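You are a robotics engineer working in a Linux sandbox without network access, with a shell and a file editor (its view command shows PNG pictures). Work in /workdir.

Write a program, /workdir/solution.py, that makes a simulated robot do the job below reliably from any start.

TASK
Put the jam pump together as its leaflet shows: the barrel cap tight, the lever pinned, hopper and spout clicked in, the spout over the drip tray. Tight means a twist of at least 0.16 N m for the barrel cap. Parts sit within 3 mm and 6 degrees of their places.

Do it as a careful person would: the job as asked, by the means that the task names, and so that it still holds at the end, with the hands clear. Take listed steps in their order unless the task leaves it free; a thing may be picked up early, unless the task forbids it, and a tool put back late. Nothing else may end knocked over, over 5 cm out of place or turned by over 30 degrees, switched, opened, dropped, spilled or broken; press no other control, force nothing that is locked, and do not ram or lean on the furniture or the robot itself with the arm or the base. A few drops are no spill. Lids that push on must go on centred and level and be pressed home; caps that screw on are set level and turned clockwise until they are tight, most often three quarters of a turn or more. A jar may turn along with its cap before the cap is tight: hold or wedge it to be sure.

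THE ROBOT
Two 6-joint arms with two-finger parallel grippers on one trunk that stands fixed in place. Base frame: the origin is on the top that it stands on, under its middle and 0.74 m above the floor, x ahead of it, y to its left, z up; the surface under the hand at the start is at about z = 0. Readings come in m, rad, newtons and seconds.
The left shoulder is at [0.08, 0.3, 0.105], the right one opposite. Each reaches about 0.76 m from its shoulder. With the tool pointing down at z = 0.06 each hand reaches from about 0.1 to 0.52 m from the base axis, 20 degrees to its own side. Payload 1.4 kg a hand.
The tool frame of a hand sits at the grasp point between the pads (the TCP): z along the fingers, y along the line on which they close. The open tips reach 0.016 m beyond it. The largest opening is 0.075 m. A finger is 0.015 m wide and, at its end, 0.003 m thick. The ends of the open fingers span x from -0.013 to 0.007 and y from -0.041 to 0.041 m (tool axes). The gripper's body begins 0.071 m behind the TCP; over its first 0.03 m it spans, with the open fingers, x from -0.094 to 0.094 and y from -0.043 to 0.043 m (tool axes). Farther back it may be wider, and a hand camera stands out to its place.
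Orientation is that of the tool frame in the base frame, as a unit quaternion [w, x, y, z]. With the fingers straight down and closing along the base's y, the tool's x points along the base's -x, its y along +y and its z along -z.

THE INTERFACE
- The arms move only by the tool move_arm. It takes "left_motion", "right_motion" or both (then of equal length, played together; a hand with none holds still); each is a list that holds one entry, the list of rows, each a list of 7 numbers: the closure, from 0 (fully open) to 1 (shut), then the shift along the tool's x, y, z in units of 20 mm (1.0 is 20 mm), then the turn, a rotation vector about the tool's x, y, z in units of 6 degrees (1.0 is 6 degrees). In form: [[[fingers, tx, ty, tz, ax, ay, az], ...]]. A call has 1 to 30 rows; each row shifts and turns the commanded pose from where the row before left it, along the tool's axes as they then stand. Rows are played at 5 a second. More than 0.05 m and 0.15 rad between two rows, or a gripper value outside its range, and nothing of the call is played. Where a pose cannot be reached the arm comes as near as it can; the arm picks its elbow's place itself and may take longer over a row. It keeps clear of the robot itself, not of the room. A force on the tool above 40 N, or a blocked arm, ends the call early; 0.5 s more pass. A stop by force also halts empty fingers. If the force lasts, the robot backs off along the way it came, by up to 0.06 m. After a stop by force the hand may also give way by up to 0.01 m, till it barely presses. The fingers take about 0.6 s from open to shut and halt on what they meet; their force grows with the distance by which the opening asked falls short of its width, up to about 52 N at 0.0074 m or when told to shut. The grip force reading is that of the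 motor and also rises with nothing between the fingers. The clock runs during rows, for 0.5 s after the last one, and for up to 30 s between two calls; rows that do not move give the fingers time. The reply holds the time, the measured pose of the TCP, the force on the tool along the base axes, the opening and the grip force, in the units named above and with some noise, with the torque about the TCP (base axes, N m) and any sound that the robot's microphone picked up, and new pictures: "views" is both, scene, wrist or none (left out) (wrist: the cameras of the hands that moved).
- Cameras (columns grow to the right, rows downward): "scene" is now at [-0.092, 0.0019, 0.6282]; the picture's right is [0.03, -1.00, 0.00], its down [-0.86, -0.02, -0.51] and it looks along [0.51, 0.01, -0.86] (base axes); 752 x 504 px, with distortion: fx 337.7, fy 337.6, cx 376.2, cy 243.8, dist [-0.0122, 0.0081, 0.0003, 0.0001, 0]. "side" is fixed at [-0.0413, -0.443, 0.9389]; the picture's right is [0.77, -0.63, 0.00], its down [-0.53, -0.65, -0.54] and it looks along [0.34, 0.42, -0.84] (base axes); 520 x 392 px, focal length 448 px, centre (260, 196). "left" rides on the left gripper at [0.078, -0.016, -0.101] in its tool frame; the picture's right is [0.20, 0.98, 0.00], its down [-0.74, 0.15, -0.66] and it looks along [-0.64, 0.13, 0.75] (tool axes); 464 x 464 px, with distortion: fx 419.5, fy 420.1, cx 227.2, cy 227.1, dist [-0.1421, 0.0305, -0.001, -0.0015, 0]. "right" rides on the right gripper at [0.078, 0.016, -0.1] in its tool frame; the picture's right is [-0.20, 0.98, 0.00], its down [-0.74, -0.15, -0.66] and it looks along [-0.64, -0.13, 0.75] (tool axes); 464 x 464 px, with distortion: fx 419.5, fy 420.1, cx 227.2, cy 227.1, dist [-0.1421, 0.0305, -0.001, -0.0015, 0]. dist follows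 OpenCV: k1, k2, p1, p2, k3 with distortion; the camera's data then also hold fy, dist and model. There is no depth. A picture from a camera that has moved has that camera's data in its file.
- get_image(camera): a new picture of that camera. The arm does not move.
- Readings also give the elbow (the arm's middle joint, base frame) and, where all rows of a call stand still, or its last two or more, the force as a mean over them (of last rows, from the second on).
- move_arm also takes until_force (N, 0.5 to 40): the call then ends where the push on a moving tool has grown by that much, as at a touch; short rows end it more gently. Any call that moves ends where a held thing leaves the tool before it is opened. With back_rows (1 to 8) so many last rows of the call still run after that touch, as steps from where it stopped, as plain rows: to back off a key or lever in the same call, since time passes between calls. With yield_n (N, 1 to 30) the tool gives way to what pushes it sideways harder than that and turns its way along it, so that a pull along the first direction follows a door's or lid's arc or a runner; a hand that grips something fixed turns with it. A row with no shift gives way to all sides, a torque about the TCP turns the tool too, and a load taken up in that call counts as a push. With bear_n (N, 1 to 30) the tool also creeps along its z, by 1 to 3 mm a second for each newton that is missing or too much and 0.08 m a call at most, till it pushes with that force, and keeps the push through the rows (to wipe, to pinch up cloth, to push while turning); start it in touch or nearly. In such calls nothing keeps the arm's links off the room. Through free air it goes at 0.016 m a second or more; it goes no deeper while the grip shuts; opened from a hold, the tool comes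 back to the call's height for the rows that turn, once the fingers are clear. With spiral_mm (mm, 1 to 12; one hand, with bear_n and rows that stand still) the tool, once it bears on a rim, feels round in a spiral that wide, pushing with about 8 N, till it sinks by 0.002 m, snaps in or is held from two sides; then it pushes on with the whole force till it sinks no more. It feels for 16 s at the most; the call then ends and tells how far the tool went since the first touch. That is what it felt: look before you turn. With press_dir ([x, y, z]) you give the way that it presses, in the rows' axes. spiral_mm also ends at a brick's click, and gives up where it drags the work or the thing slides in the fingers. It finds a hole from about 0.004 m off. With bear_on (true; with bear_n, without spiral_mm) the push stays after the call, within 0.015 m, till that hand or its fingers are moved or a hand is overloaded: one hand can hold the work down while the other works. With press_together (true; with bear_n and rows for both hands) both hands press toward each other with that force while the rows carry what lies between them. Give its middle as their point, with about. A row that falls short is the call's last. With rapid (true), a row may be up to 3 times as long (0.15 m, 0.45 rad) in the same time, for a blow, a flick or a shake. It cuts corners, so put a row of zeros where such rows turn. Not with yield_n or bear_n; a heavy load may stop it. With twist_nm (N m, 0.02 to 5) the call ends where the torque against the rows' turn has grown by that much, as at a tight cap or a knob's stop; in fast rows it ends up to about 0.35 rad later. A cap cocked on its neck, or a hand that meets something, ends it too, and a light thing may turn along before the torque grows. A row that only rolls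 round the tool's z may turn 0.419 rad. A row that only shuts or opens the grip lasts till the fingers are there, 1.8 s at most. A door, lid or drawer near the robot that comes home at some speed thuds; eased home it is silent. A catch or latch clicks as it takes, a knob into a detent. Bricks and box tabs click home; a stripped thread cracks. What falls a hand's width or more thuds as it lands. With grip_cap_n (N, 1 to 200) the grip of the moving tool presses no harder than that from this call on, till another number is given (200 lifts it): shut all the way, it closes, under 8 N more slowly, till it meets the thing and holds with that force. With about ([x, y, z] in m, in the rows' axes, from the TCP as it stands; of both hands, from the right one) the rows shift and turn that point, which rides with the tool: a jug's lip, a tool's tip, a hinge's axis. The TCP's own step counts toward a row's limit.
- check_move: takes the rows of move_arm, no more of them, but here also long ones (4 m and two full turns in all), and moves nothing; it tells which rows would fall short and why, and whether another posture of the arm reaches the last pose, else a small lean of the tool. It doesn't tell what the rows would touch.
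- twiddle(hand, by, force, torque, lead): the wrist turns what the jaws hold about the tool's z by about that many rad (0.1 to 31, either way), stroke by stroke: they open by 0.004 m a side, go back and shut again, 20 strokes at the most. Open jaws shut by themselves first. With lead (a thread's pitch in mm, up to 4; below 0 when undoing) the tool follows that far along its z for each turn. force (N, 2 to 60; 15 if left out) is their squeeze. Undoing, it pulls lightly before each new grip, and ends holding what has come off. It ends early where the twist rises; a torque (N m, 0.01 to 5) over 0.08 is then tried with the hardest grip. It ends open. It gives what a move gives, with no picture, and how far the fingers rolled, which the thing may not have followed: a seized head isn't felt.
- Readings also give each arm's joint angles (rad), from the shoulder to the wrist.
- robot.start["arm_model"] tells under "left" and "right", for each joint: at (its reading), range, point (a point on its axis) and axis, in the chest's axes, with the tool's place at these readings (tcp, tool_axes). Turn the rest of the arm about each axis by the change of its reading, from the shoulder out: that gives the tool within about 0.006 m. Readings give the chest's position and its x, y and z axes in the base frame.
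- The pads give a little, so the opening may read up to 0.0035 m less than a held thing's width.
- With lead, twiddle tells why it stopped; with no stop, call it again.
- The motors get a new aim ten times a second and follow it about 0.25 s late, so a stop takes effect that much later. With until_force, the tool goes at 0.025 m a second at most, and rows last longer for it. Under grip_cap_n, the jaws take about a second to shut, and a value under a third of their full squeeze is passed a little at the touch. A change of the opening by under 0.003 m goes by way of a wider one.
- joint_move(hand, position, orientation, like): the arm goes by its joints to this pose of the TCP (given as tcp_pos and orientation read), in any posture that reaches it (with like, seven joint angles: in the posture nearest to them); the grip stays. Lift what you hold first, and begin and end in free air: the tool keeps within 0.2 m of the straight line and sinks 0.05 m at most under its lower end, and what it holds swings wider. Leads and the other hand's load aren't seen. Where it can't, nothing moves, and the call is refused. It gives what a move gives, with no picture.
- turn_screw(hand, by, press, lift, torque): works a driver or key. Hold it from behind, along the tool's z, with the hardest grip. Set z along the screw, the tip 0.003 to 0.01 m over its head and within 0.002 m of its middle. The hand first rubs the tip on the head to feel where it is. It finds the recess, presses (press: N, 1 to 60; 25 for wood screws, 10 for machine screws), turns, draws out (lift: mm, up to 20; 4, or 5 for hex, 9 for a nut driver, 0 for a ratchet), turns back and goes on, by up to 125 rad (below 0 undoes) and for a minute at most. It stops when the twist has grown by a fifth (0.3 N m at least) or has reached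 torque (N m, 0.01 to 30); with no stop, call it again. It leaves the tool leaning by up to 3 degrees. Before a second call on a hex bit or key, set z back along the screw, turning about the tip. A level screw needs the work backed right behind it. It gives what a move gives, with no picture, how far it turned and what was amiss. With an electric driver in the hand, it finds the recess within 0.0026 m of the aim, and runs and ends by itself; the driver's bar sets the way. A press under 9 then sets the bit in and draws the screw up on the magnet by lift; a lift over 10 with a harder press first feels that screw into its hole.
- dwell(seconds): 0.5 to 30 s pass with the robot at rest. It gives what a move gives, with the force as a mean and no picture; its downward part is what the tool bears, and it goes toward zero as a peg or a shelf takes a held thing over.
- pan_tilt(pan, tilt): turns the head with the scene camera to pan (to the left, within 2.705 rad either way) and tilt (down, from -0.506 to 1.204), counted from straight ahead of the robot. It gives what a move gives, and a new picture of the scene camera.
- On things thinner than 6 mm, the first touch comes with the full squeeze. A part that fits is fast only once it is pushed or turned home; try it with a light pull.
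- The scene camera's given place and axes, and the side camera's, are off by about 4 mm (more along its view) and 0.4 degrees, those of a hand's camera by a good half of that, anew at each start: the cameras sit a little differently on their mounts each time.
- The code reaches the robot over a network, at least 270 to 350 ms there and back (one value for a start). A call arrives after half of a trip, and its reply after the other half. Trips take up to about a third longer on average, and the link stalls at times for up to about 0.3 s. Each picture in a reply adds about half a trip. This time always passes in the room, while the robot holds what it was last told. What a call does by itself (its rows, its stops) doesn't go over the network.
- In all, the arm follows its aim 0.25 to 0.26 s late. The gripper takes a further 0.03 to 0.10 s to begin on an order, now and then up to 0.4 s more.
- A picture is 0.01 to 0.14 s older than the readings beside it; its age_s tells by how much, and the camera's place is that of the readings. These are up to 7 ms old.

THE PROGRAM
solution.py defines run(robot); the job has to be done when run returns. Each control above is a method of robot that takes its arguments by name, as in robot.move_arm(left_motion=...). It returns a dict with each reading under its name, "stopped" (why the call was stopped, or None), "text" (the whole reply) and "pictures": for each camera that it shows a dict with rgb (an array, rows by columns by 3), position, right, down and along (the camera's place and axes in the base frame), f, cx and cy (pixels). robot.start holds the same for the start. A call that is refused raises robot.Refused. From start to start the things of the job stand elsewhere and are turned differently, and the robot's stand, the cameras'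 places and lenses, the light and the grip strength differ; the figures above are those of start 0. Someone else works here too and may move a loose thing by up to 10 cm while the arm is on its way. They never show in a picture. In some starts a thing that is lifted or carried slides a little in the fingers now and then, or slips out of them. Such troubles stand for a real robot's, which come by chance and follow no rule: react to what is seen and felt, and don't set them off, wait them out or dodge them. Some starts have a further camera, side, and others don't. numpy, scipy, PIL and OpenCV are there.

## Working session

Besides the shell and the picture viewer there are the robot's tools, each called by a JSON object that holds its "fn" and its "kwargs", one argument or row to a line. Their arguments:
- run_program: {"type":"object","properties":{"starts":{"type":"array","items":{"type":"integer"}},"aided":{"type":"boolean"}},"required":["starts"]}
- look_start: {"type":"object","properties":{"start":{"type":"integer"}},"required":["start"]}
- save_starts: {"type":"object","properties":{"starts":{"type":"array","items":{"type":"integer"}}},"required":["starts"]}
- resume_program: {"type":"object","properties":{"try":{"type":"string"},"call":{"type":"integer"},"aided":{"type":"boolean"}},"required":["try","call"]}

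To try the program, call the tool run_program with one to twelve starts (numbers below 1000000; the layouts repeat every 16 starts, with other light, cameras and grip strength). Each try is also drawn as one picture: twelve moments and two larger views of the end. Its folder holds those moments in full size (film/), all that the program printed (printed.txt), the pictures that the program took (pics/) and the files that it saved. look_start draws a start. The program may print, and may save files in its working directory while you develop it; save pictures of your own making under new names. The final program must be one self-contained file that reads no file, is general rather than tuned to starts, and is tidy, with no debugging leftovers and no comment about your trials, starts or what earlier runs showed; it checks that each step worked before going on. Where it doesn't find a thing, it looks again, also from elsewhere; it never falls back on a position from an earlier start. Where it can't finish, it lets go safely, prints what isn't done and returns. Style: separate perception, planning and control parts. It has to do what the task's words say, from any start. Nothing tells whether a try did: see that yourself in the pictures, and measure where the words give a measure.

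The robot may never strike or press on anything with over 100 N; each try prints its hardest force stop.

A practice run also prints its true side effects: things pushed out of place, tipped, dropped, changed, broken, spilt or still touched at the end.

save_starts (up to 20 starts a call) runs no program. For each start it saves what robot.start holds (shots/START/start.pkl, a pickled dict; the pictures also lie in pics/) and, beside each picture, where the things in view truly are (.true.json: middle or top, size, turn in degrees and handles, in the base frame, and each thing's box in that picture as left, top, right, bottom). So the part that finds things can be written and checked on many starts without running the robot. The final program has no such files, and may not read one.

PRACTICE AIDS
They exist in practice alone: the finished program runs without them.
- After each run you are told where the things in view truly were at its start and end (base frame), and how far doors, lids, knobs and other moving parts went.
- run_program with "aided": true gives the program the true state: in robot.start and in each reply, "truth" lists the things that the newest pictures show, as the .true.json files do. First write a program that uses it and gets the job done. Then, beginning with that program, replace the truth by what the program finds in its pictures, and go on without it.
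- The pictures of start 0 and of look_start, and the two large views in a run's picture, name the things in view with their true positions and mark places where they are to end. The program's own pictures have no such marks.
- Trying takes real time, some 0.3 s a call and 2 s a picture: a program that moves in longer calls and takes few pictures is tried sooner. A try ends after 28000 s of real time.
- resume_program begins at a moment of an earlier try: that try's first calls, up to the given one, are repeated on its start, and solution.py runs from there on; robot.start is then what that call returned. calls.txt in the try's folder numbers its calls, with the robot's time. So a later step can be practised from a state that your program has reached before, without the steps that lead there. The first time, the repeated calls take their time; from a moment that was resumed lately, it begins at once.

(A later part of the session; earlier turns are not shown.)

```bash
cd /workdir && cat src/60_job.py | head -330
```

```text
# ======================================================================================
# Control, part 2: taking, carrying and fitting parts
# ======================================================================================

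FEELING_FORCE, RESTING_FORCE = 2.5, 1.5
SEARCH = [(0.0, 0.0)] * 2 + [(radius * math.sin(2 * math.pi * k / count), radius * math.cos(2 * math.pi * k / count))
                             for radius, order in ((0.002, (0, 3, 1, 4, 2, 5)), (0.0038, range(8)))
                             for count in [len(order)] for k in order]
THREAD_PITCH, CAP_RELEASE = 0.002, 0.064
SEATED_TWIST, TIGHT_TWIST, TIGHTENING_TWIST, TIGHTENING_GRIP = 0.16, 0.28, 0.5, 45.0


def slide_spread(sits, slide, angle):
    """Covariance of a held part that may have slid and pivoted between the pads, from mm and degrees."""
    in_tool = adjoint(inv(sits))
    return in_tool @ spread(np.array([slide, 0.1 * slide + 0.1, slide]), np.array([0.4, 1, 0.3]) * angle) @ in_tool.T


class Gone(Trouble):
    """A part is not where it was believed to be."""

    def __init__(self, name):
        super().__init__(f"the {name} is not where it was")
        self.name = name


class Hands:
    """The moves that the job is made of, each guided and checked by the hand's camera."""

    def __init__(self, link, planner, tracker):
        self.link, self.arms, self.belief, self.planner, self.tracker = link, link.arms, link.belief, planner, tracker

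    def route(self, hand, goal):
        arm, name = self.arms[hand], self.belief.held(hand)
        load = apply(self.belief.local(name), SHAPES[name].cloud) if name else None
        return PathFinder(self.planner.room(hand), arm.q, goal, arm.width, load).find()

    def travel(self, hand, goal):
        waypoints = self.route(hand, goal)
        if waypoints is None:
            raise Trouble(f"the {hand} arm finds no free way")
        self.arms[hand].follow(waypoints)

    def park(self, hand):
        if np.abs(self.arms[hand].q - PARKED).max() > 0.05:
            self.travel(hand, PARKED)

    def reach(self, hand, tool, alone=True):
        if alone:
            self.park(OTHER[hand])
        goal = self.arms[hand].model.joints(tool)
        if joint_margin(goal[None])[0] < 0.02:
            raise Trouble(f"the {hand} arm does not reach")
        self.travel(hand, goal)
        self.arms[hand].anchor()

    def _close_in(self, move, up):
        """Brings the open fingers round the part, down the direction up, looking at it again on the way."""
        arm, name, belief = self.arms[move.hand], move.step.name, self.belief
        if belief.parents[name] is None:
            belief.loosen(name, lying_spread(name, belief.where(name), 3, 3))
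        height = STANDOFF
        for _ in range(6):
            picture, before = arm.look(), move.tool(belief.where(name))
            if not self.tracker.follow(picture, name) and self.tracker.misses(picture, name):
                raise Gone(name)
            self.tracker.follow_all(picture, (name,))
            if gap(before, move.tool(belief.where(name)))[0] < (0.006 if height == STANDOFF else 0.003):
                height = 0.02 if height == STANDOFF else 0.0
            arm.way_out = (STANDOFF - height) * up
            arm.settle(shifted(move.tool(belief.where(name)), height * up), tolerance=0.8 * MM + 0.06 * height)
            if not height:
                return
        raise Gone(name)

    def take(self, move):
        """Grasps a part on the table, on the pump or in the other hand, and finds how it sits in the fingers."""
        arm, step, belief = self.arms[move.hand], move.step, self.belief
        giver, up = OTHER[move.hand], EZ
        if move.meeting is not None:
            self.reach(giver, move.meeting @ inv(belief.local(step.name)))
            self.look_at_load(giver)
            up = belief.where(step.name)[:3, 2]
        arm.open(move.opening)
        self.reach(move.hand, shifted(move.tool(belief.where(step.name)), STANDOFF * up), alone=move.meeting is None)
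        self._close_in(move, up)
        offset = log6(inv(arm.tool) @ belief.where(step.name) @ move.turn @ move.grasp)
        if not arm.shut(step.squeeze, step.width):
            arm.open(move.opening)
            raise Gone(step.name)
        sits = exp6(offset * (1, 0, 1, 0, 1, 0)) @ inv(move.grasp)
        belief.put(step.name, move.hand, sits, slide_spread(sits, 1.0, 2.0) + spread(0.3, 1.0))
        if move.meeting is not None:
            arm.way_out, self.arms[giver].way_out = None, -STANDOFF * self.arms[giver].tool[:3, 2]
            self.arms[giver].open(self.arms[giver].width + 0.014)
            self.arms[giver].withdraw()
        if not self.finishes_in_place(step):
            arm.withdraw()
        self.look_at_load(move.hand)

    def finishes_in_place(self, step):
        """A part that is in its opening stays there, unless its catch has to be set anew."""
        return step.has_entered(self.belief) and not step.clicks

    def look_at_load(self, hand):
        """Takes a picture and finds the held part in it, allowing for a slide in the fingers."""
        name, picture = self.belief.held(hand), self.arms[hand].look()
        self.belief.loosen(name, slide_spread(self.belief.local(name), 0.2, 0.4))
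        self.tracker.follow_held(picture, name, slide_spread(self.belief.local(name), 4.5, 9))
        return picture

    def push(self, hand, goal, point, way, inside, most):
        """Feeds a point of the tool toward where goal puts it, till it clicks or is stuck; gently till it is inside."""
        arm, force, resting, clicks = self.arms[hand], 0.0, RESTING_FORCE, STEP[self.belief.held(hand)].clicks
        short = (apply(goal, point) - apply(arm.tool, point)) @ way
        if clicks:
            self.link.catch = None
        for _ in range(60):
            stride = 0.008 if 0.012 < short < inside else 0.003
            reached = arm.bear(shifted(goal, (stride - short) * way), point, force * way)
            before, short = short, (apply(goal, point) - apply(reached, point)) @ way
            limit = most if short < inside else FEELING_FORCE
            if clicks and self.link.catch == "shut":
                arm.bear(reached, point, resting * way)
                if self.link.catch == "shut":
                    return
                resting += RESTING_FORCE
                continue
            if short < -0.008 or (before - short < 0.25 * stride and force >= limit):
                break
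            if before - short < 0.25 * stride:
                force = min(limit, max(force + FEELING_FORCE, 1.4 * force))
        arm.relax()

    def let_go(self, hand, parent, away):
        """Opens the fingers as far as there is room, and draws the hand back; the part now hangs on parent."""
        arm, name = self.arms[hand], self.belief.held(hand)
        tool, stays = arm.tool, inv(self.belief.where(parent)) @ self.belief.where(name)
        arm.way_out = away
        arm.open(max(self.planner.rater(hand, STEP[name]).widest(tool, away), arm.width + 0.003))
        self.belief.put(name, parent, stays, spread(1.5, 2))
        arm.settle(tool, tolerance=MM)
        arm.withdraw()

    def leave_on_pump(self, hand, step):
        self.let_go(hand, "base", -(step.hollow + step.entry + 0.02) * self.belief.where("base")[:3, :3] @ step.way)

    def lay_down(self, hand, rest):
        """Sets the held part on the table."""
        arm, name, belief = self.arms[hand], self.belief.held(hand), self.belief
        rest = rest @ self.planner.rater(hand, STEP[name]).picks(rest, STEP[name].loose, grasp=inv(belief.local(name)))[1][0]
        self.reach(hand, shifted(rest @ inv(belief.local(name)), STANDOFF * EZ))
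        self.look_at_load(hand)
        goal, arm.way_out = rest @ inv(belief.local(name)), STANDOFF * EZ
        arm.settle(shifted(goal, 0.006 * EZ), tolerance=1.5 * MM)
        self.push(hand, goal, np.zeros(3), -EZ, 0.0, FEELING_FORCE)
        self.let_go(hand, None, STANDOFF * EZ)
        frame = flat_pose(*belief.where(name)[:2, 3], yaw_of(belief.where(name)))
        belief.put(name, None, frame, lying_spread(name, frame, 3, 4))
        self.tracker.follow(arm.look(), name)

    def lower(self, hand):
        """Sets the held part down on whatever lies under it."""
        arm = self.arms[hand]
        with contextlib.suppress(Trouble):
            self.push(hand, shifted(arm.tool, -arm.tool[2, 3] * EZ), np.zeros(3), -EZ, 1.0, FEELING_FORCE)
        self.let_go(hand, None, STANDOFF * EZ)

    def insert(self, hand, step):
        """Brings the held part to its place on the pump and feeds it in, feeling round for the opening if need be.

        Returns how far it stays short of its goal.
        """
        arm, belief, base = self.arms[hand], self.belief, self.belief.where("base")
        in_place, across = self.finishes_in_place(step), np.array([EX, np.cross(step.way, EX)])
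        if in_place:
            place = min(step.goal @ step.goal_turns, key=lambda frame: gap(base @ frame, belief.where(step.name))[1])
        else:
            place = step.goal @ self.planner.rater(hand, step).places(base, inv(belief.local(step.name)))[1][0]

        def aim(offset=(0, 0)):
            frame, sits = belief.where("base"), belief.local(step.name)
            return frame @ shifted(place, offset @ across) @ inv(sits), apply(sits, step.tip), frame[:3, :3] @ step.way

        def line_up(offset, clear, looks):
            for _ in range(looks):
                picture = self.look_at_load(hand)
                self.tracker.follow(picture, "base")
                self.tracker.follow_all(picture, ("base", step.name))
                goal, point, way = aim(offset)
                miss = arm.miss(shifted(goal, -clear * way), point, way)
                arm.settle(shifted(goal, -clear * way), point, way)
                if miss < 0.8 * MM:
                    return

        goal, _, way = aim()
        if not in_place:
            self.reach(hand, shifted(goal, -(step.entry + 0.03) * way))
        clear, jams, arm.way_out = step.entry, 0, -(step.entry + 0.01) * way
        for tries, offset in enumerate(SEARCH):
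            if tries or not in_place:
                line_up(offset, clear, 3 if tries < 2 else 1)
            goal, point, way = aim(offset)
            if not step.push:
                arm.glide(goal)
                return 0.0
            self.push(hand, goal, point, way, step.inside, step.push)
            if step.clicks and self.link.catch == "shut":
                return 0.0
            self.look_at_load(hand)
            goal, point, way = aim()
            short = (apply(goal, point) - apply(arm.tool, point)) @ way
            if short < step.entered:
                return short
            jams += short < step.inside
            clear = step.entry if short < step.inside else min(step.entry, short + 0.005)
            arm.glide(shifted(arm.tool, (short - clear) * way))
            if jams > 3:
                break
        raise Trouble(f"the {step.name} does not go in")

    def seat_lever(self, hand, step):
        """Lowers the lever into the fork a little short of its place, and slides it back against the stop."""
        arm, back = self.arms[hand], self.belief.where("base")[:3, 0]
        short = self.insert(hand, dataclasses.replace(step, goal=shifted(step.goal, -LEVER_SHORT * EX)))
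        self.push(hand, shifted(arm.tool, LEVER_SHORT * back), self.belief.local(step.name)[:3, 3], back, 0.0, FEELING_FORCE)
        return short

    def screw_on(self, hand, step):
        """Turns the cap clockwise, stroke by stroke, till it is tight."""
        arm, belief, rater = self.arms[hand], self.belief, self.planner.rater(hand, step)
        sits, base = belief.local(step.name), belief.where("base")
        point, height = sits[:3, 3], (inv(base) @ arm.tool @ sits)[2, 3]

        def arc(stride):
            """Tool poses round the cap's axis, from where the hand is to as far as it gets."""
            cap = base @ flat_pose(*step.goal[:2, 3], yaw_of(inv(base) @ arm.tool @ sits), max(height, step.home[2, 3]))
            tools = np.array([cap @ turn(EZ, k * stride) @ inv(sits) for k in range(int(2.6 / abs(stride)))])
            return tools[:1 + np.argmin(np.r_[rater.rate(tools[1:, None], CAP_RELEASE) > 0.2, False])]

        def regrip(force, most):
            arm.relax()
            arm.open(CAP_RELEASE)
            arm.sweep(arc(7 * DEG)[:most], point, np.zeros(3))
            arm.settle(arc(DEG)[0], tolerance=MM)
            if not arm.shut(force, step.width):
                raise Trouble("the fingers lost the cap")

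        def bears_twist():
            """Twists with a hard grip; the cap is tight if the twist builds up instead of turning it on."""
            regrip(TIGHTENING_GRIP, 7)
            borne = 0
            for _ in range(16):
                arm.bear(arc(DEG)[0], point, -2 * EZ, -TIGHTENING_TWIST * EZ)
                borne += arm.twist > TIGHT_TWIST
                if borne == 3:
                    return True
            return False

        arm.lag.unload()
        for _ in range(20):
            tools = arc(-4 * DEG)
            for first in range(0, len(tools), 12):
                stop = arm.sweep(tools[first:first + 12], point, -3 * EZ, twist_nm=0.35)
                height -= THREAD_PITCH * len(tools[first:first + 12]) * 4 / 360
                if stop or arm.twist > SEATED_TWIST:
                    if bears_twist():
                        return arm.relax()
                    break
            regrip(step.squeeze, None)
        raise Trouble("the cap does not get tight")

    def fit(self, hand, step):
        """Puts the held part on the pump and makes it fast; returns whether it felt and sounded so."""
        short = self.seat_lever(hand, step) if step.name == "lever" else self.insert(hand, step)
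        home = self.link.catch == "shut" if step.clicks else short < 0.004
        if not home and not step.has_entered(self.belief):
            raise Trouble(f"the {step.name} sticks on its way in")
        if home and step.name == "cap":
            self.screw_on(hand, step)
        self.leave_on_pump(hand, step)
        return home and self.link.catch != "open"

    def put_aside(self, hand, rest):
        name = self.belief.held(hand)
        if name == "spout":
            self.insert(hand, dataclasses.replace(STEP[name], goal=inv(self.belief.where("base")) @ rest, push=FEELING_FORCE))
            self.leave_on_pump(hand, STEP[name])
        else:
            self.lay_down(hand, rest)


# ======================================================================================
# Control, part 3: moving the cameras to find things and to check them
# ======================================================================================

HEAD_VIEWS = ((0.0, 0.95), (0.6, 1.1), (-0.6, 1.1))  # pan from the pump's bearing, and tilt
FIRST_RISE = np.array([-0.03, 0.0, 0.15])


class Scout:
    """Aims the head and the hands' cameras."""

    def __init__(self, hands, finder):
        self.hands, self.finder, self.link, self.belief = hands, finder, hands.link, hands.belief
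        self.arms, self.planner, self.tracker, self.lenses = hands.arms, hands.planner, hands.tracker, {}

    def _park(self):
        with self._wary():
            for hand in HANDS:
                self.hands.park(hand)

    def _open(self, hand):
        """Takes empty fingers out of their camera's view."""
        if self.arms[hand].width < FULL_OPENING - MM and not self.belief.held(hand):
            self.arms[hand].open(FULL_OPENING)

    def _head_picture(self, pan, tilt):
        picture = Picture(self.link.call("pan_tilt", pan=pan, tilt=tilt)["pictures"]["scene"], "scene camera")
        self.belief.nominal["head"] = picture.frame
        picture.blocked = arms_mask(picture, self.belief)
        return picture

    def _head_pictures(self):
        """Pictures across the table, the first of them round the pump."""
        x, y = self.belief.where("base")[:2, 3]
        return (self._head_picture(math.atan2(y, x + 0.09) + pan, tilt) for pan, tilt in HEAD_VIEWS)

    def _look(self, hand, views):
        """A picture from the first of the views to which there is a way, or None."""
```

```bash
cd /workdir && cat src/60_job.py | tail -n +331
```

```text
        self.hands.park(OTHER[hand])
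        waypoints = next(filter(None, (self.hands.route(hand, q) for q in views[:3])), None)
        if waypoints is None:
            return None
        self.arms[hand].follow(waypoints)
        self._open(hand)
        picture = self.arms[hand].look()
        picture.blocked |= arms_mask(picture, self.belief)
        self.tracker.follow(picture, "base", least_points=80)
        self.tracker.follow_all(picture, ("base",))
        return picture

    def _camera(self, hand, q):
        return self.belief.arm(hand).tool(q) @ self.belief.local(hand + " camera")

    def _wary(self):
        return self.planner.wary_of(self.finder.missing, self.finder.upset)

    def wake(self):
        """Finds how the hands' cameras sit, and takes the hands up and out of the head's view."""
        for hand, arm in self.arms.items():
            self._open(hand)
            self.lenses[hand] = arm.look()
            self.tracker.follow_fingers(copy.copy(self.lenses[hand]), hand)
            arm.way_out = FIRST_RISE
            arm.withdraw()

    def survey(self):
        """Finds the pump and the parts, gauges both arms on the pump, and notes what else is in the way."""
        self._park()
        if "base" not in self.belief.parents and not any(
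                self.finder.find_base(self._head_picture(pan, tilt)) for tilt in (0.95, 0.7, 1.15) for pan in (0, 0.5, -0.5)):
            raise Trouble("the pump's base is nowhere to be seen")
        overviews = []
        for picture in self._head_pictures():
            for name in ("base", "leaflet"):
                self.tracker.follow(picture, name, least_points=60)
            self.finder.scan(picture)
            overviews.append(picture)
        for hand in HANDS:
            self._gauge(hand)
        self._look_closer(14)
        for picture in overviews:
            self.belief.nominal["head"] = picture.frame
            self.planner.clutter += self.finder.search(picture).clutter()
        return True

    def _gauge(self, hand, count=6):
        """Looks at the pump's base from the postures that tell most about the arm's errors."""
        middle, scale = apply(self.belief.where("base"), (0.02, 0, 0.06)), np.linalg.inv(spread(0.6, 0.2))
        with self._wary():
            views = self.planner.views(hand, middle, 0.2, 0.33)
            views = (views if len(views) > 20 else self.planner.views(hand, middle, 0.3, 0.55))[:80]
            for _ in range(min(count, len(views))):
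                gains = [np.linalg.slogdet(np.eye(6) + scale @ self.belief.expect(hand + " camera", "base", {hand: q})[1])[1]
                         - 0.3 * np.abs(q - self.arms[hand].q).max() for q in views]
                views = views[np.argsort(gains)[::-1]]
                self._look(hand, views)
                views = views[1:]

    def _look_closer(self, most):
        """Takes a hand's camera to wherever a missing part is likeliest, till all are found."""
        for _ in range(most):
            if not self.finder.missing:
                return
            with self._wary():
                focus, (points, chances), options = self.finder.focus(), self.finder.targets(), []
                near = np.linalg.norm(points - focus, axis=1) < 0.2
                for hand, farthest in itertools.product(HANDS, (0.3, CLOSE)):
                    for q in self.planner.views(hand, focus, farthest - 0.12, farthest, 0.6)[:20]:
                        worth = self.finder.clarity(self.lenses[hand], self._camera(hand, q), points[near]) @ chances[near]
                        options.append((worth, hand, q))
                options.sort(key=lambda option: -option[0])
                picture = options and self._look(options[0][1], [q for _, hand, q in options if hand == options[0][1]])
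            if picture:
                self.finder.scan(picture)
            self.finder.give_up_on(focus)

    def glance(self):
        """Checks that the loose parts still lie where they did."""
        self.finder.check(next(self._head_pictures()))

    def search(self):
        """Looks for the missing parts, first with the head and then from close by."""
        self._park()
        for picture in self._head_pictures():
            self.finder.check(picture)
            self.finder.scan(picture)
        self._look_closer(10)
        self.finder.has_new_loss = False

    def _views_of(self, step, hand):
        """Pictures of a part's place on the pump: from where the given hand is, and then from several sides."""
        if hand:
            picture = self.arms[hand].look()
            self.tracker.follow(picture, "base")
            yield picture
        points, taken = apply(self.belief.where("base") @ step.home, SHAPES[step.name].cloud), []
        target = points.mean(0)
        options = [(each, q, self._camera(each, q)) for each in HANDS
                   for q in self.planner.views(each, target, 0.15, 0.3, 1.05 if step.name == "ball" else 0.45)[:40]]

        def worth(option):
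            eye = option[2][:3, 3]
            shown = self.finder.clarity(self.lenses[option[0]], option[2], points, step.name, -MM).mean()
            slant = self._slant(step, eye)
            return shown + (0.5 * slant if step.name == "ball" else -3 * max(0.0, slant - 0.72)) \
                - 2 * np.linalg.norm(eye - target) + 0.2 * (option[0] == hand) + sum(cdist([eye], taken)[0] if taken else ())

        for _ in range(min(3, len(options))):
            options.sort(key=worth, reverse=True)
            picture = self._look(options[0][0], [q for each, q, _ in options if each == options[0][0]])
            taken.append(options.pop(0)[2][:3, 3])
            if picture:
                yield picture

    def _slant(self, step, eye):
        """How nearly, from 0 to 1, an eye looks along the way on which a part goes in."""
        middle = np.mean(SHAPES[step.name].bounds, 0)
        return abs(unit(apply(inv(self.belief.where("base") @ step.home), eye) - middle) @ step.way)

    def _seating(self, picture, step, slack):
        """By how much a picture speaks for a part's being home rather than short of it; None if it shows neither."""
        poses, scores = self.tracker.fits_on_pump(picture, step.name, *step.seatings())
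        scores -= 0.5 * np.maximum(0.7 - self.finder.colour_shares(picture, step.name, self.belief.where("base") @ poses), 0)
        if scores.max() < LEAST_SUPPORT:
            return None
        self.belief.put(step.name, "base", poses[scores.argmax()], spread(1.2, 1.5))
        if self._slant(step, self.belief.where(picture.camera)[:3, 3]) > 0.9:
            return 0.0
        at_home = np.array([step.is_home(placed, slack) for placed in poses])
        too_deep = np.array([step.misfit(placed)[0] + step.sinks < -0.002 for placed in poses])
        return scores[at_home].max(initial=CHANCE_SUPPORT) - scores[~at_home & ~too_deep].max(initial=CHANCE_SUPPORT)

    def inspect(self, step, hand=None, slack=1.0):
        """Whether a part sits at its place on the pump; None if it does not show there."""
        belief, margins, is_askew = self.belief, [], False
        if step.name == "ball":
            belief.put(step.name, "base", step.home, spread(0.5, 0.01))
            return any(map(self.finder.shows_ball, self._views_of(step, hand))) or None
        for picture in self._views_of(step, hand):
            margin = self._seating(picture, step, slack)
            if margin is not None:
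                margins.append(margin)
                if not -0.15 < sum(margins) < 0.05:
                    break
            elif not margins:
                belief.loosen(step.name, spread(3.0, 4.0))
                is_askew |= bool(self.tracker.follow(picture, step.name, least_points=40, least_support=0.7))
        return sum(margins) > -0.04 if margins else False if is_askew else None


# ======================================================================================
# The job
# ======================================================================================

MOST_TROUBLES, MOST_MOVES = 8, 18


class Job:
    """Works through the leaflet, and starts a step afresh whenever something goes wrong."""

    def __init__(self, robot):
        self.belief = Belief()
        self.link, self.planner, tracker = Link(robot, self.belief), Planner(self.belief), Tracker(self.belief)
        self.hands, self.finder = Hands(self.link, self.planner, tracker), Finder(self.belief, tracker)
        self.scout, self.to_do = Scout(self.hands, self.finder), list(STEPS)
        self.fittings = 0           # how often the present part has seemed to go home
        self.pinching = None        # the hand that has picked up a toppled part
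        self.grasp_failed = False   # whether there was trouble since the last grasp

    def run(self):
        try:
            self.scout.wake()
            self._persist(self.scout.survey)
            while self.to_do:
                self.fittings = 0
                self._persist(functools.partial(self._advance, self.to_do[0]))
                self.to_do.pop(0)
            print("The jam pump is put together.")
        except Trouble as trouble:
            print(f"Stopped, because {trouble}. Not done: {', '.join(step.name for step in self.to_do)}.")
        self._finish()

    def _persist(self, action):
        """Repeats an action till it reports success."""
        troubles = 0
        for _ in range(MOST_MOVES):
            try:
                self._recover()
                if action():
                    return
            except Trouble as trouble:
                troubles, self.grasp_failed = troubles + 1, True
                if troubles > MOST_TROUBLES:
                    raise
                print(f"Trying again: {trouble}.")
                if isinstance(trouble, Gone) and self.belief.parents.get(trouble.name) not in HANDS:
                    self.finder.lose(trouble.name)
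        raise Trouble("it takes too many moves")

    def _recover(self):
        """Frees the hands from wherever a trouble has left them; an empty hand goes first."""
        for hand in sorted(HANDS, key=lambda each: self.belief.held(each) is not None):
            arm, name = self.link.arms[hand], self.belief.held(hand)
            if name and STEP[name].has_entered(self.belief):
                self.hands.leave_on_pump(hand, STEP[name])
            elif name and not arm.grips:
                arm.open(arm.width + 0.006)
                self.finder.lose(name)
            elif arm.grips and not name:
                arm.open(arm.width + 0.014)
            if arm.way_out is not None:
                arm.relax()
                arm.withdraw()

    def _next_move(self, step):
        """A held part goes on to the pump, unless that has failed with this grasp; a pinched one changes hands."""
        name = next(filter(None, map(self.belief.held, HANDS)), None)
        if name is None:
            return self.planner.next_move(step)
        onward = functools.partial(self.planner.next_move, step)
        aside = functools.partial(self.planner.put_aside, STEP[name], self.belief.where(step.name)[:3, 3])
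        across = functools.partial(self.planner.hand_over, STEP[name])
        if self.belief.parents[name] == self.pinching:
            plans = [across]
        else:
            plans = [aside, across] if name != step.name else [aside, onward, across] if self.grasp_failed else [onward, across]
        return next((move for move in (plan() for plan in plans) if move.rating > 0), Move(STEP[name]))

    def _advance(self, step):
        """Makes one move toward a step; returns whether the step is then done."""
        self.scout.glance()
        if self.finder.has_new_loss or step.name in self.finder.missing:
            self.scout.search()
        if step.name in self.finder.missing and self._turns_up_in_place(step):
            return True
        move = self._next_move(step)
        if move.rating <= 0:
            raise Trouble(f"there is no way to move the {move.step.name}")
        if self.belief.parents[move.step.name] != move.hand:
            if move.meeting is None:
                self.pinching = None if move.carries else move.hand
            self.hands.take(move)
            self.grasp_failed = False
        if move.rest is not None:
            self.hands.put_aside(move.hand, move.rest)
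        return move.carries and move.rest is None and self._fit(move.hand, step)

    def _turns_up_in_place(self, step):
        """Looks on the pump for a part that is not on the table; returns whether there is no more to do for it."""
        self.belief.put(step.name, "base", step.home, spread(3, 4))
        sits = self.scout.inspect(step)
        if sits is None and (not self.fittings or self.link.catch == "open"):
            raise Gone(step.name)
        if sits is None:
            print(f"The {step.name} went home by feel and lies nowhere else, but the cameras do not show it.")
        return sits is None or (sits and (self.fittings > 0 or not step.push))

    def _fit(self, hand, step):
        fast = self.hands.fit(hand, step)
        self.fittings += fast
        sits = self.scout.inspect(step, hand, 1.4 ** max(self.fittings - 1, 0))
        if sits is None:
            raise Gone(step.name)
        if not (sits and fast):
            raise Trouble(f"the {step.name} is not home")
        return True

    def _finish(self):
        """Puts down what is still held and takes the hands away."""
        for hand, last_try in itertools.product(HANDS, (False, True)):
            with contextlib.suppress(Trouble):
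                self._recover()
                name = self.belief.held(hand)
                move = name and self.planner.put_aside(STEP[name])
                if move and move.rating > 0 and not last_try:
                    self.hands.put_aside(hand, move.rest)
                elif move:
                    self.hands.lower(hand)
                self.hands.park(hand)


def run(robot):
    Job(robot).run()
```

```bash
cd /workdir && cat src/36_finding.py
```

```text
# ======================================================================================
# Perception, part 4: finding things anywhere on the table by their colours and outlines
# ======================================================================================

TINTS = {"red": (1.1, 0.1), "blue": (-0.8, 0.9), "gold": (0.16, -0.85), "grey": (-0.19, 0.25)}  # log R/G, B/G less wood's
# The score at which a sighting is as likely true as false, from afar and from close by, and how far above that it is
# sure, or worth a second look.
LIKELY = {"base": (1.15, 1.15), "lid": (1.2, 1.1), "hopper": (1.0, 0.95), "lever": (1.25, 1.1), "tray": (1.22, 1.13),
          "cap": (1.2, 1.1), "piston": (1.2, 1.1), "spout": (1.25, 0.95), "pin": (1.3, 1.25), "cage": (1.2, 1.1),
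          "ball": (1.55, 1.3)}
SURE, DOUBTFUL = 0.15, -0.35
BY_SIZE = ("lid", "hopper", "lever", "tray", "cap", "piston", "spout", "pin", "cage", "ball")
WORK_AREA = np.array([(-0.42, -0.55), (0.33, 0.75)])  # round the pump
CLOSE = 0.42


def lying_spread(name, frame, shift, angle):
    """Covariance, in its own axes, of a thing that may have moved on the table by so many mm and degrees."""
    upright = name in ROUND_AXIS and abs(frame[2, 2]) > 0.99
    level = adjoint(pose(rotation=frame[:3, :3].T))
    wobble = spread(0.01, 0.001) if frame[2, 2] > 0.99 else spread(0.7, np.array([2.0, 2.0, 0.01 if name in ROUND_AXIS else 2]))
    return level @ on_table(shift, 0.01 if upright else angle) @ level.T + wobble


def paint(picture, shape, placed, margin=0):
    """A canvas round the shape, with the number of the patch at each pixel counted from 1, and the canvas's corner."""
    hulls = [picture.project(apply(placed, corners)) for _, corners in shape.patches]
    pixels = np.concatenate(hulls)
    corner = np.floor(pixels.min(0)).astype(int) - margin
    canvas = np.zeros((np.ceil(pixels.max(0)).astype(int) + margin + 1 - corner)[::-1], np.uint8)
    for number, hull in enumerate(hulls, 1):
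        cv2.fillConvexPoly(canvas, cv2.convexHull(np.rint(8 * (hull - corner)).astype(np.int32)), number, shift=3)
    return canvas, corner


def pixels_of(canvas, corner):
    return np.argwhere(canvas)[:, ::-1] + corner


def grown(mask, size):
    return cv2.dilate(mask.astype(np.uint8), cv2.getStructuringElement(cv2.MORPH_ELLIPSE, (2 * size + 1,) * 2)) > 0


@dataclasses.dataclass
class Sighting:
    name: str
    frame: np.ndarray
    score: float
    eye: np.ndarray
    chance: float = 1.0

    @property
    def merit(self):
        return self.score - LIKELY[self.name][int(self.is_close)]

    @property
    def middle(self):
        return apply(self.frame, np.mean(SHAPES[self.name].bounds, 0))

    @property
    def is_close(self):
        return np.linalg.norm(self.eye - self.middle) < CLOSE

    def agrees(self, other):
        return self.name == other.name and np.linalg.norm(self.middle - other.middle) < 0.02


class Search:
    """One picture made ready for finding things: what is known is masked, the rest is sorted by colour."""

    def __init__(self, picture, camera, area, known):
        self.whole, self.picture, self.camera, self.back = picture, copy.copy(picture), camera, inv(camera)
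        self.known = []
        grid = np.moveaxis(np.mgrid[:picture.height, :picture.width][::-1], 0, -1)
        self.ground = self.at_height(grid.reshape(-1, 2), 0.0).reshape(*grid.shape[:2], 3)
        self.on_table = ((self.ground[..., :2] > area[0]) & (self.ground[..., :2] < area[1])).all(-1)
        for shape, frame in known:
            self.cover(shape, frame)
        self.maps = self._colour_maps()

    def at_height(self, pixels, height):
        rays = self.picture.rays(pixels) @ self.camera[:3, :3].T
        return self.camera[:3, 3] + rays * (self.camera[2, 3] - height) / np.maximum(-rays[:, 2:], 1e-3)

    def cover(self, shape, frame):
        """Masks a thing whose place is known."""
        canvas = np.zeros(self.picture.blocked.shape, np.uint8)
        for _, corners in shape.patches:
            local = apply(self.back @ frame, corners)
            ends = np.concatenate([local + share * (local[:, None] - local) for share in np.linspace(0, 0.5, 6)])
            ends = ends.reshape(-1, 3)[ends.reshape(-1, 3)[:, 2] > 0.12]
            if len(ends):
                cv2.fillConvexPoly(canvas, cv2.convexHull(np.rint(self.picture.project(ends)).astype(np.int32)), 1)
        self.picture.blocked = self.picture.blocked | grown(canvas, 2)
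        self.picture.forget_edges()
        self.known.append((shape, self.back @ frame))

    def _hidden(self, points, margin):
        """For each known thing, which of the points (in the camera's axes) lie behind it."""
        return [shape.hides(apply(inv(placed), points), inv(placed)[:3, 3], margin) for shape, placed in self.known]

    @property
    def open_table(self):
        return self.on_table & ~self.picture.blocked

    def _colour_maps(self):
        """For each colour, how much each pixel has of it, judged against the wood near by."""
        red, green, blue = np.moveaxis(cv2.GaussianBlur(np.log(self.picture.rgb + np.float32(8)), (0, 0), 0.6), -1, 0)
        tint = np.dstack([red - green, blue - green, green])
        usual = self.open_table & (np.abs(tint[..., :2] - (0.21, -0.34)) < 0.2).all(-1)
        tint -= np.median(tint[usual], 0) if usual.sum() > 500 else (0.21, -0.34, 4.8)
        wood = (usual & (np.linalg.norm(tint[..., :2], axis=-1) < 0.13)).astype(np.float32)[..., None]
        tint -= cv2.GaussianBlur(tint * wood, (0, 0), 15) / (cv2.GaussianBlur(wood, (0, 0), 15)[..., None] + 0.05)
        maps = {}
        for colour, usual in TINTS.items():
            share = tint[..., :2] @ usual / np.dot(usual, usual)
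            aside = np.linalg.norm(tint[..., :2] - share[..., None] * usual, axis=-1)
            maps[colour] = np.clip((share - 0.22) / 0.33, 0, 1) * np.clip(2 - aside / (0.04 + 0.25 * np.abs(share) * np.hypot(*usual)), 0, 1)
        maps["grey"] *= 1 - maps["blue"]
        maps["black"] = np.clip((-tint[..., 2] - 0.6) / 0.5, 0, 1) * (1 - maps["blue"]) * (1 - maps["red"])
        return {colour: np.pad(plane.astype(np.float32), MAP_BORDER) for colour, plane in maps.items()}

    def blobs(self, colours):
        """The pixels of each patch of these colours on the open table."""
        inner = (slice(MAP_BORDER, -MAP_BORDER),) * 2
        mask = (np.max([self.maps[colour][inner] for colour in colours], 0) > 0.6) & self.open_table
        labels, _ = ndimage.label(grown(mask, 2))
        return [pixels_of((labels[box] == k) & mask[box], (box[1].start, box[0].start))
                for k, box in enumerate(ndimage.find_objects(labels), 1)]

    def _colours(self, shape, placed, reach=0):
        """How well the colours agree, for each shift by up to reach pixels, and the share of the shape in view."""
        margin = max(3, int(0.005 * self.picture.focal[0] / placed[2, 3]))
        canvas, corner = paint(self.picture, shape, placed, margin)
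        outside, scores, weights = ~grown(canvas, 1), [np.full((2 * reach + 1,) * 2, 0.4)], [0.5]
        for colour in {colour for colour, _ in shape.patches} - {None}:
            mask = np.isin(canvas, [k for k, (own, _) in enumerate(shape.patches, 1) if own == colour])
            inside, round_it = (pixels_of(part, corner) for part in (mask, grown(mask, margin) & outside))
            inside, round_it = (part[self.picture.shows(part, 0)] for part in (inside, round_it))
            scores.append(slide_over(lambda _: self.maps[colour], inside, reach, 60)
                          - 1.5 * slide_over(lambda _: self.maps[colour], round_it, reach, 60))
            weights.append(math.sqrt(len(inside)))
        return np.average(scores, 0, weights), self.picture.shows(pixels_of(canvas, corner), 0).mean()

    def judge(self, name, frame, shift=3.0, angle=6.0):
        """Fits a thing near a pose on the table, and scores its edges and colours; None if too little of it shows."""
        shape, placed = SHAPES[name], self.back @ frame
        if placed[2, 3] < 0.03 or self._colours(shape, placed)[1] < 0.3:
            return None
        others = [(*known, MM) for known, hidden in zip(self.known, self._hidden(apply(placed, shape.cloud), 5 * MM)) if hidden.any()]
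        fit = locate(self.whole, shape, placed, lying_spread(name, frame, shift, angle), others)
        if fit is None:
            return None
        points = apply(fit.placed, shape.cloud)
        shown = self.whole.shows(self.whole.project(points), 0) & ~np.any(self._hidden(points, -MM), 0)
        colours, on_wood = self._colours(shape, fit.placed)
        score = 1.4 * fit.support + 0.6 * colours.item() - max(0.0, 0.92 - shown.mean()) - 0.2 * max(0.0, 0.9 - on_wood)
        return Sighting(name, self.camera @ fit.placed, score, self.camera[:3, 3])

    def _guesses(self, name, rests):
        """Scores and poses from sliding the thing, in each of its turns, over each blob of its colour and size."""
        shape, found = SHAPES[name], []
        colour = max((colour for colour, _ in shape.patches if colour), key=lambda c: c != "grey" and c != "black")
        corners = np.concatenate([corners for own, corners in shape.patches if own == colour])
        size = np.linalg.norm(np.ptp(corners, axis=0))
        for blob in self.blobs({colour, "black"} if name in ("lever", "hopper") else {colour}):
            centre, extent = (blob.min(0) + blob.max(0)) / 2, np.ptp(blob, axis=0).max() + 1
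            scale = self.picture.focal[0] / apply(self.back, self.at_height(centre, 0.0))[0, 2]
            if not 0.12 * size < extent / scale < 2 * size + 0.1 or len(blob) < 0.004 * (size * scale) ** 2 + 3:
                continue
            reach = min(MAP_BORDER, int(max(extent / 2, 0.55 * size * scale - extent / 2)) + 3)
            for rest in rests:
                count = 1 if name in ROUND_AXIS and abs(rest[2, 2]) > 0.99 else 36 if size > 0.1 else 24
                for yaw in np.arange(count // 2 if name == "tray" else count) * 2 * math.pi / count:
                    frame = turn(EZ, yaw) @ rest
                    middle = apply(frame, corners.mean(0))
                    frame = shifted(frame, self.at_height(centre, middle[2])[0] - middle)
                    bonus, _ = self._colours(shape, self.back @ frame, reach)
                    for score, placed in best_shifts(self.picture, shape, self.back @ frame, reach, count=1, bonus=bonus):
                        moved = apply(self.camera @ placed, corners.mean(0))
                        pixel = self.picture.project(apply(self.back, moved))
                        found.append((score, shifted(frame, self.at_height(pixel, middle[2])[0] - apply(frame, corners.mean(0)))))
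        return sorted(found, key=lambda guess: -guess[0])

    def sightings(self, name, toppled=False):
        """The likeliest poses of a thing in this picture, best first."""
        tried = []
        for _, frame in self._guesses(name, [pose()] + (TOPPLED[name] if toppled else [])):
            if len(tried) < 6 and all(gap(frame, other)[0] > 0.015 or gap(frame, other)[1] > 0.4 for other in tried):
                tried.append(frame)
        return sorted(filter(None, (self.judge(name, frame) for frame in tried)), key=lambda seen: -seen.score)

    def clutter(self):
        """Boxes round whatever else lies on the open table, the higher the larger it is."""
        inner = (slice(MAP_BORDER, -MAP_BORDER),) * 2
        mask = (np.max([plane[inner] for plane in self.maps.values()], 0) > 0.6) & self.open_table
        labels, count = ndimage.label(grown(~grown(~mask, 2), 2))
        for k in range(1, count + 1):
            middle, size, angle = cv2.minAreaRect(self.ground[labels == k][:, :2].astype(np.float32) / MM)
            if min(size) > 15:
                shape = Shape()
                shape.box(-size[0] / 2, size[0] / 2, -size[1] / 2, size[1] / 2, 0, np.clip(0.4 * min(size), 12, 65))
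                yield shape, flat_pose(*np.multiply(middle, MM), angle * DEG)


class Finder:
    """Finds the parts that the belief lacks, and keeps book on where they may still be."""

    def __init__(self, belief, tracker):
        self.belief, self.tracker = belief, tracker
        self.area, self.cells, self.chances = np.array([(-0.2, -0.8), (0.75, 0.8)]), None, None
        self.leads, self.upset, self.has_new_loss = [], set(), False

    @property
    def missing(self):
        return [name for name in BY_SIZE if name not in self.belief.parents]

    def search(self, picture):
        return Search(picture, self.belief.where(picture.camera), self.area, self._solids())

    def _adopt(self, picture, sighting):
        name, frame = sighting.name, sighting.frame
        if tilt_of(frame) < 10 * DEG:
            frame = flat_pose(*frame[:2, 3], yaw_of(frame))
        self.belief.put(name, None, frame, lying_spread(name, frame, 8, 8))
        self.tracker.follow(picture, name, least_points=10, least_support=0.3)
        self.leads = [lead for lead in self.leads if lead.name != name and np.linalg.norm(lead.middle - sighting.middle) > 0.02]

    def find_base(self, picture):
        """Looks for the pump's base, and for the leaflet that stands behind it; returns whether the base shows."""
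        seen = self.search(picture).sightings("base")
        if not seen or seen[0].merit < SURE:
            return False
        self._adopt(picture, seen[0])
        middle = self.belief.where("base")[:2, 3]
        self.belief.put("leaflet", None, flat_pose(*middle + (0.155, 0.03), 0), on_table(40, 3))
        self.area = middle + WORK_AREA
        self.cells = np.array([(x, y, 0.008) for x in np.arange(*self.area[:, 0], 0.025) for y in np.arange(*self.area[:, 1], 0.025)])
        self.cells = self.cells[np.min([np.linalg.norm(self.cells - arm_root(hand), axis=1) for hand in HANDS], 0) < 0.68]
        self._expect_near(np.r_[middle, 0], 0.35)
        return True

    def _expect_near(self, place, radius):
        self.chances = 0.01 + np.exp(-0.5 * (np.linalg.norm(self.cells - place, axis=1) / radius) ** 2)

    def lose(self, name):
        """The part is no longer where it was believed to be; it may have fallen over."""
        if name in self.belief.parents:
            self._expect_near(self.belief.where(name)[:3, 3] * (1, 1, 0), 0.1)
        self.belief.forget(name)
        self.upset.add(name)
        self.leads, self.has_new_loss = [], True

    def check(self, picture):
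        """Loses each loose part that the picture does not show where it lay."""
        for name in BY_SIZE:
            if self.belief.parents.get(name, "lost") is None and self.tracker.misses(picture, name):
                self.lose(name)

    def _convinces(self, seen):
        """One clear view is enough, or two fair ones from different places; an upset part needs a close one."""
        if not seen.is_close:
            return seen.merit > SURE and seen.name not in self.upset
        others = [lead.merit for lead in self.leads if lead.agrees(seen) and np.linalg.norm(lead.eye - seen.eye) > 0.05]
        return seen.merit > SURE or any(seen.merit + other > 0 for other in others)

    def scan(self, picture):
        """Looks for all missing parts in a picture."""
        search = self.search(picture)
        points, _ = self.targets()
        clarity = self.clarity(picture, search.camera, points)
        self.chances *= 1 - 0.9 * np.minimum(3 * clarity[:len(self.cells)], 1)
        for lead, share in zip(self.leads, clarity[len(self.cells):]):
            lead.chance *= 1 - 0.9 * share
        for name in self.missing:
            seen = search.sightings(name, name in self.upset)
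            seen += filter(None, [search.judge(name, lead.frame, 6, 10) for lead in self.leads if lead.name == name][:4])
            seen = sorted((each for each in seen if each.merit > DOUBTFUL), key=lambda each: -each.score)
            if seen and self._convinces(seen[0]):
                self._adopt(picture, seen[0])
                search.cover(SHAPES[name], self.belief.where(name))
                continue
            for each in seen[:2]:
                repeats = sum(lead.is_close for lead in self.leads if lead.agrees(each))
                each.chance = 30 * math.exp(6 * min(each.merit, 0.3)) * 0.15 ** repeats
                self.leads = sorted(self.leads + [each], key=lambda lead: -lead.score)

    def targets(self):
        """The places where a missing part may be, and their chances."""
        free = np.ones(len(self.cells), bool)
        for shape, frame in self._solids():
            free &= shape.distance(apply(inv(frame), self.cells)) > 0.008
        return np.vstack([self.cells] + [lead.middle for lead in self.leads]), \
            np.r_[self.chances * free, [lead.chance for lead in self.leads]]

    def _solids(self, but=None):
        things = [(SHAPES[name], self.belief.where(name)) for name in self.belief.things() if name != but]
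        walls = [(SURROUNDINGS, self.belief.where("leaflet"))] if "leaflet" in self.belief.parents else []
        return [(STAND, pose())] + things + walls

    def clarity(self, picture, camera, points, but=None, margin=0.008):
        """How well, from 0 to 1, such a picture shows each point when the camera is at that pose."""
        local = apply(inv(camera), points)
        shown = (local[:, 2] > 0.1) & picture.shows(picture.project(local), 30)
        for shape, frame in self._solids(but):
            back = inv(frame)
            shown[shown] = ~shape.hides(apply(back, points[shown]), apply(back, camera[:3, 3]), margin)
        distance = np.linalg.norm(local, axis=1)
        return shown * np.minimum(0.33 * camera[2, 3] / distance ** 2, 1)

    def focus(self):
        """The place round which a missing part is likeliest."""
        points, chances = self.targets()
        return points[(np.exp(-0.5 * (cdist(points, points) / 0.05) ** 2) @ chances * (chances > 0) + chances).argmax()]

    def give_up_on(self, place):
        self.chances[np.linalg.norm(self.cells - place, axis=1) < 0.05] *= 0.3
        for lead in self.leads:
            lead.chance *= 0.3 if np.linalg.norm(lead.middle - place) < 0.05 else 1.0

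    def colour_shares(self, picture, name, frames):
        """How much of a part's bright colour shows for each pose that it may have; 1 where none is in view."""
        search, shares = Search(picture, self.belief.where(picture.camera), self.area, []), []
        patches = [patch for patch in SHAPES[name].patches if patch[0] in ("red", "blue", "gold") and name not in FAINT]
        for frame in frames:
            values = []
            for colour, corners in patches:
                points = apply(frame, np.concatenate([corners + share * (corners.mean(0) - corners) for share in (0.1, 0.4)]))
                points = points[self.clarity(picture, search.camera, points, name, -MM) > 0]
                x, y = np.rint(picture.project(apply(search.back, points))).astype(int).T + MAP_BORDER
                values += list(search.maps[colour][y, x])
            shares.append(np.mean(values) if len(values) > 8 else 1.0)
        return np.array(shares)

    def shows_ball(self, picture):
        """Whether the red of the ball shows in the pump's neck."""
        search = Search(picture, self.belief.where(picture.camera), self.area, [])
        x, y = np.rint(picture.project(apply(search.back @ self.belief.where("base"), np.r_[NECK, 74] * MM))).astype(int) + MAP_BORDER
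        return (search.maps["red"][y - 12:y + 13, x - 12:x + 13] > 0.6).sum() > 40
```

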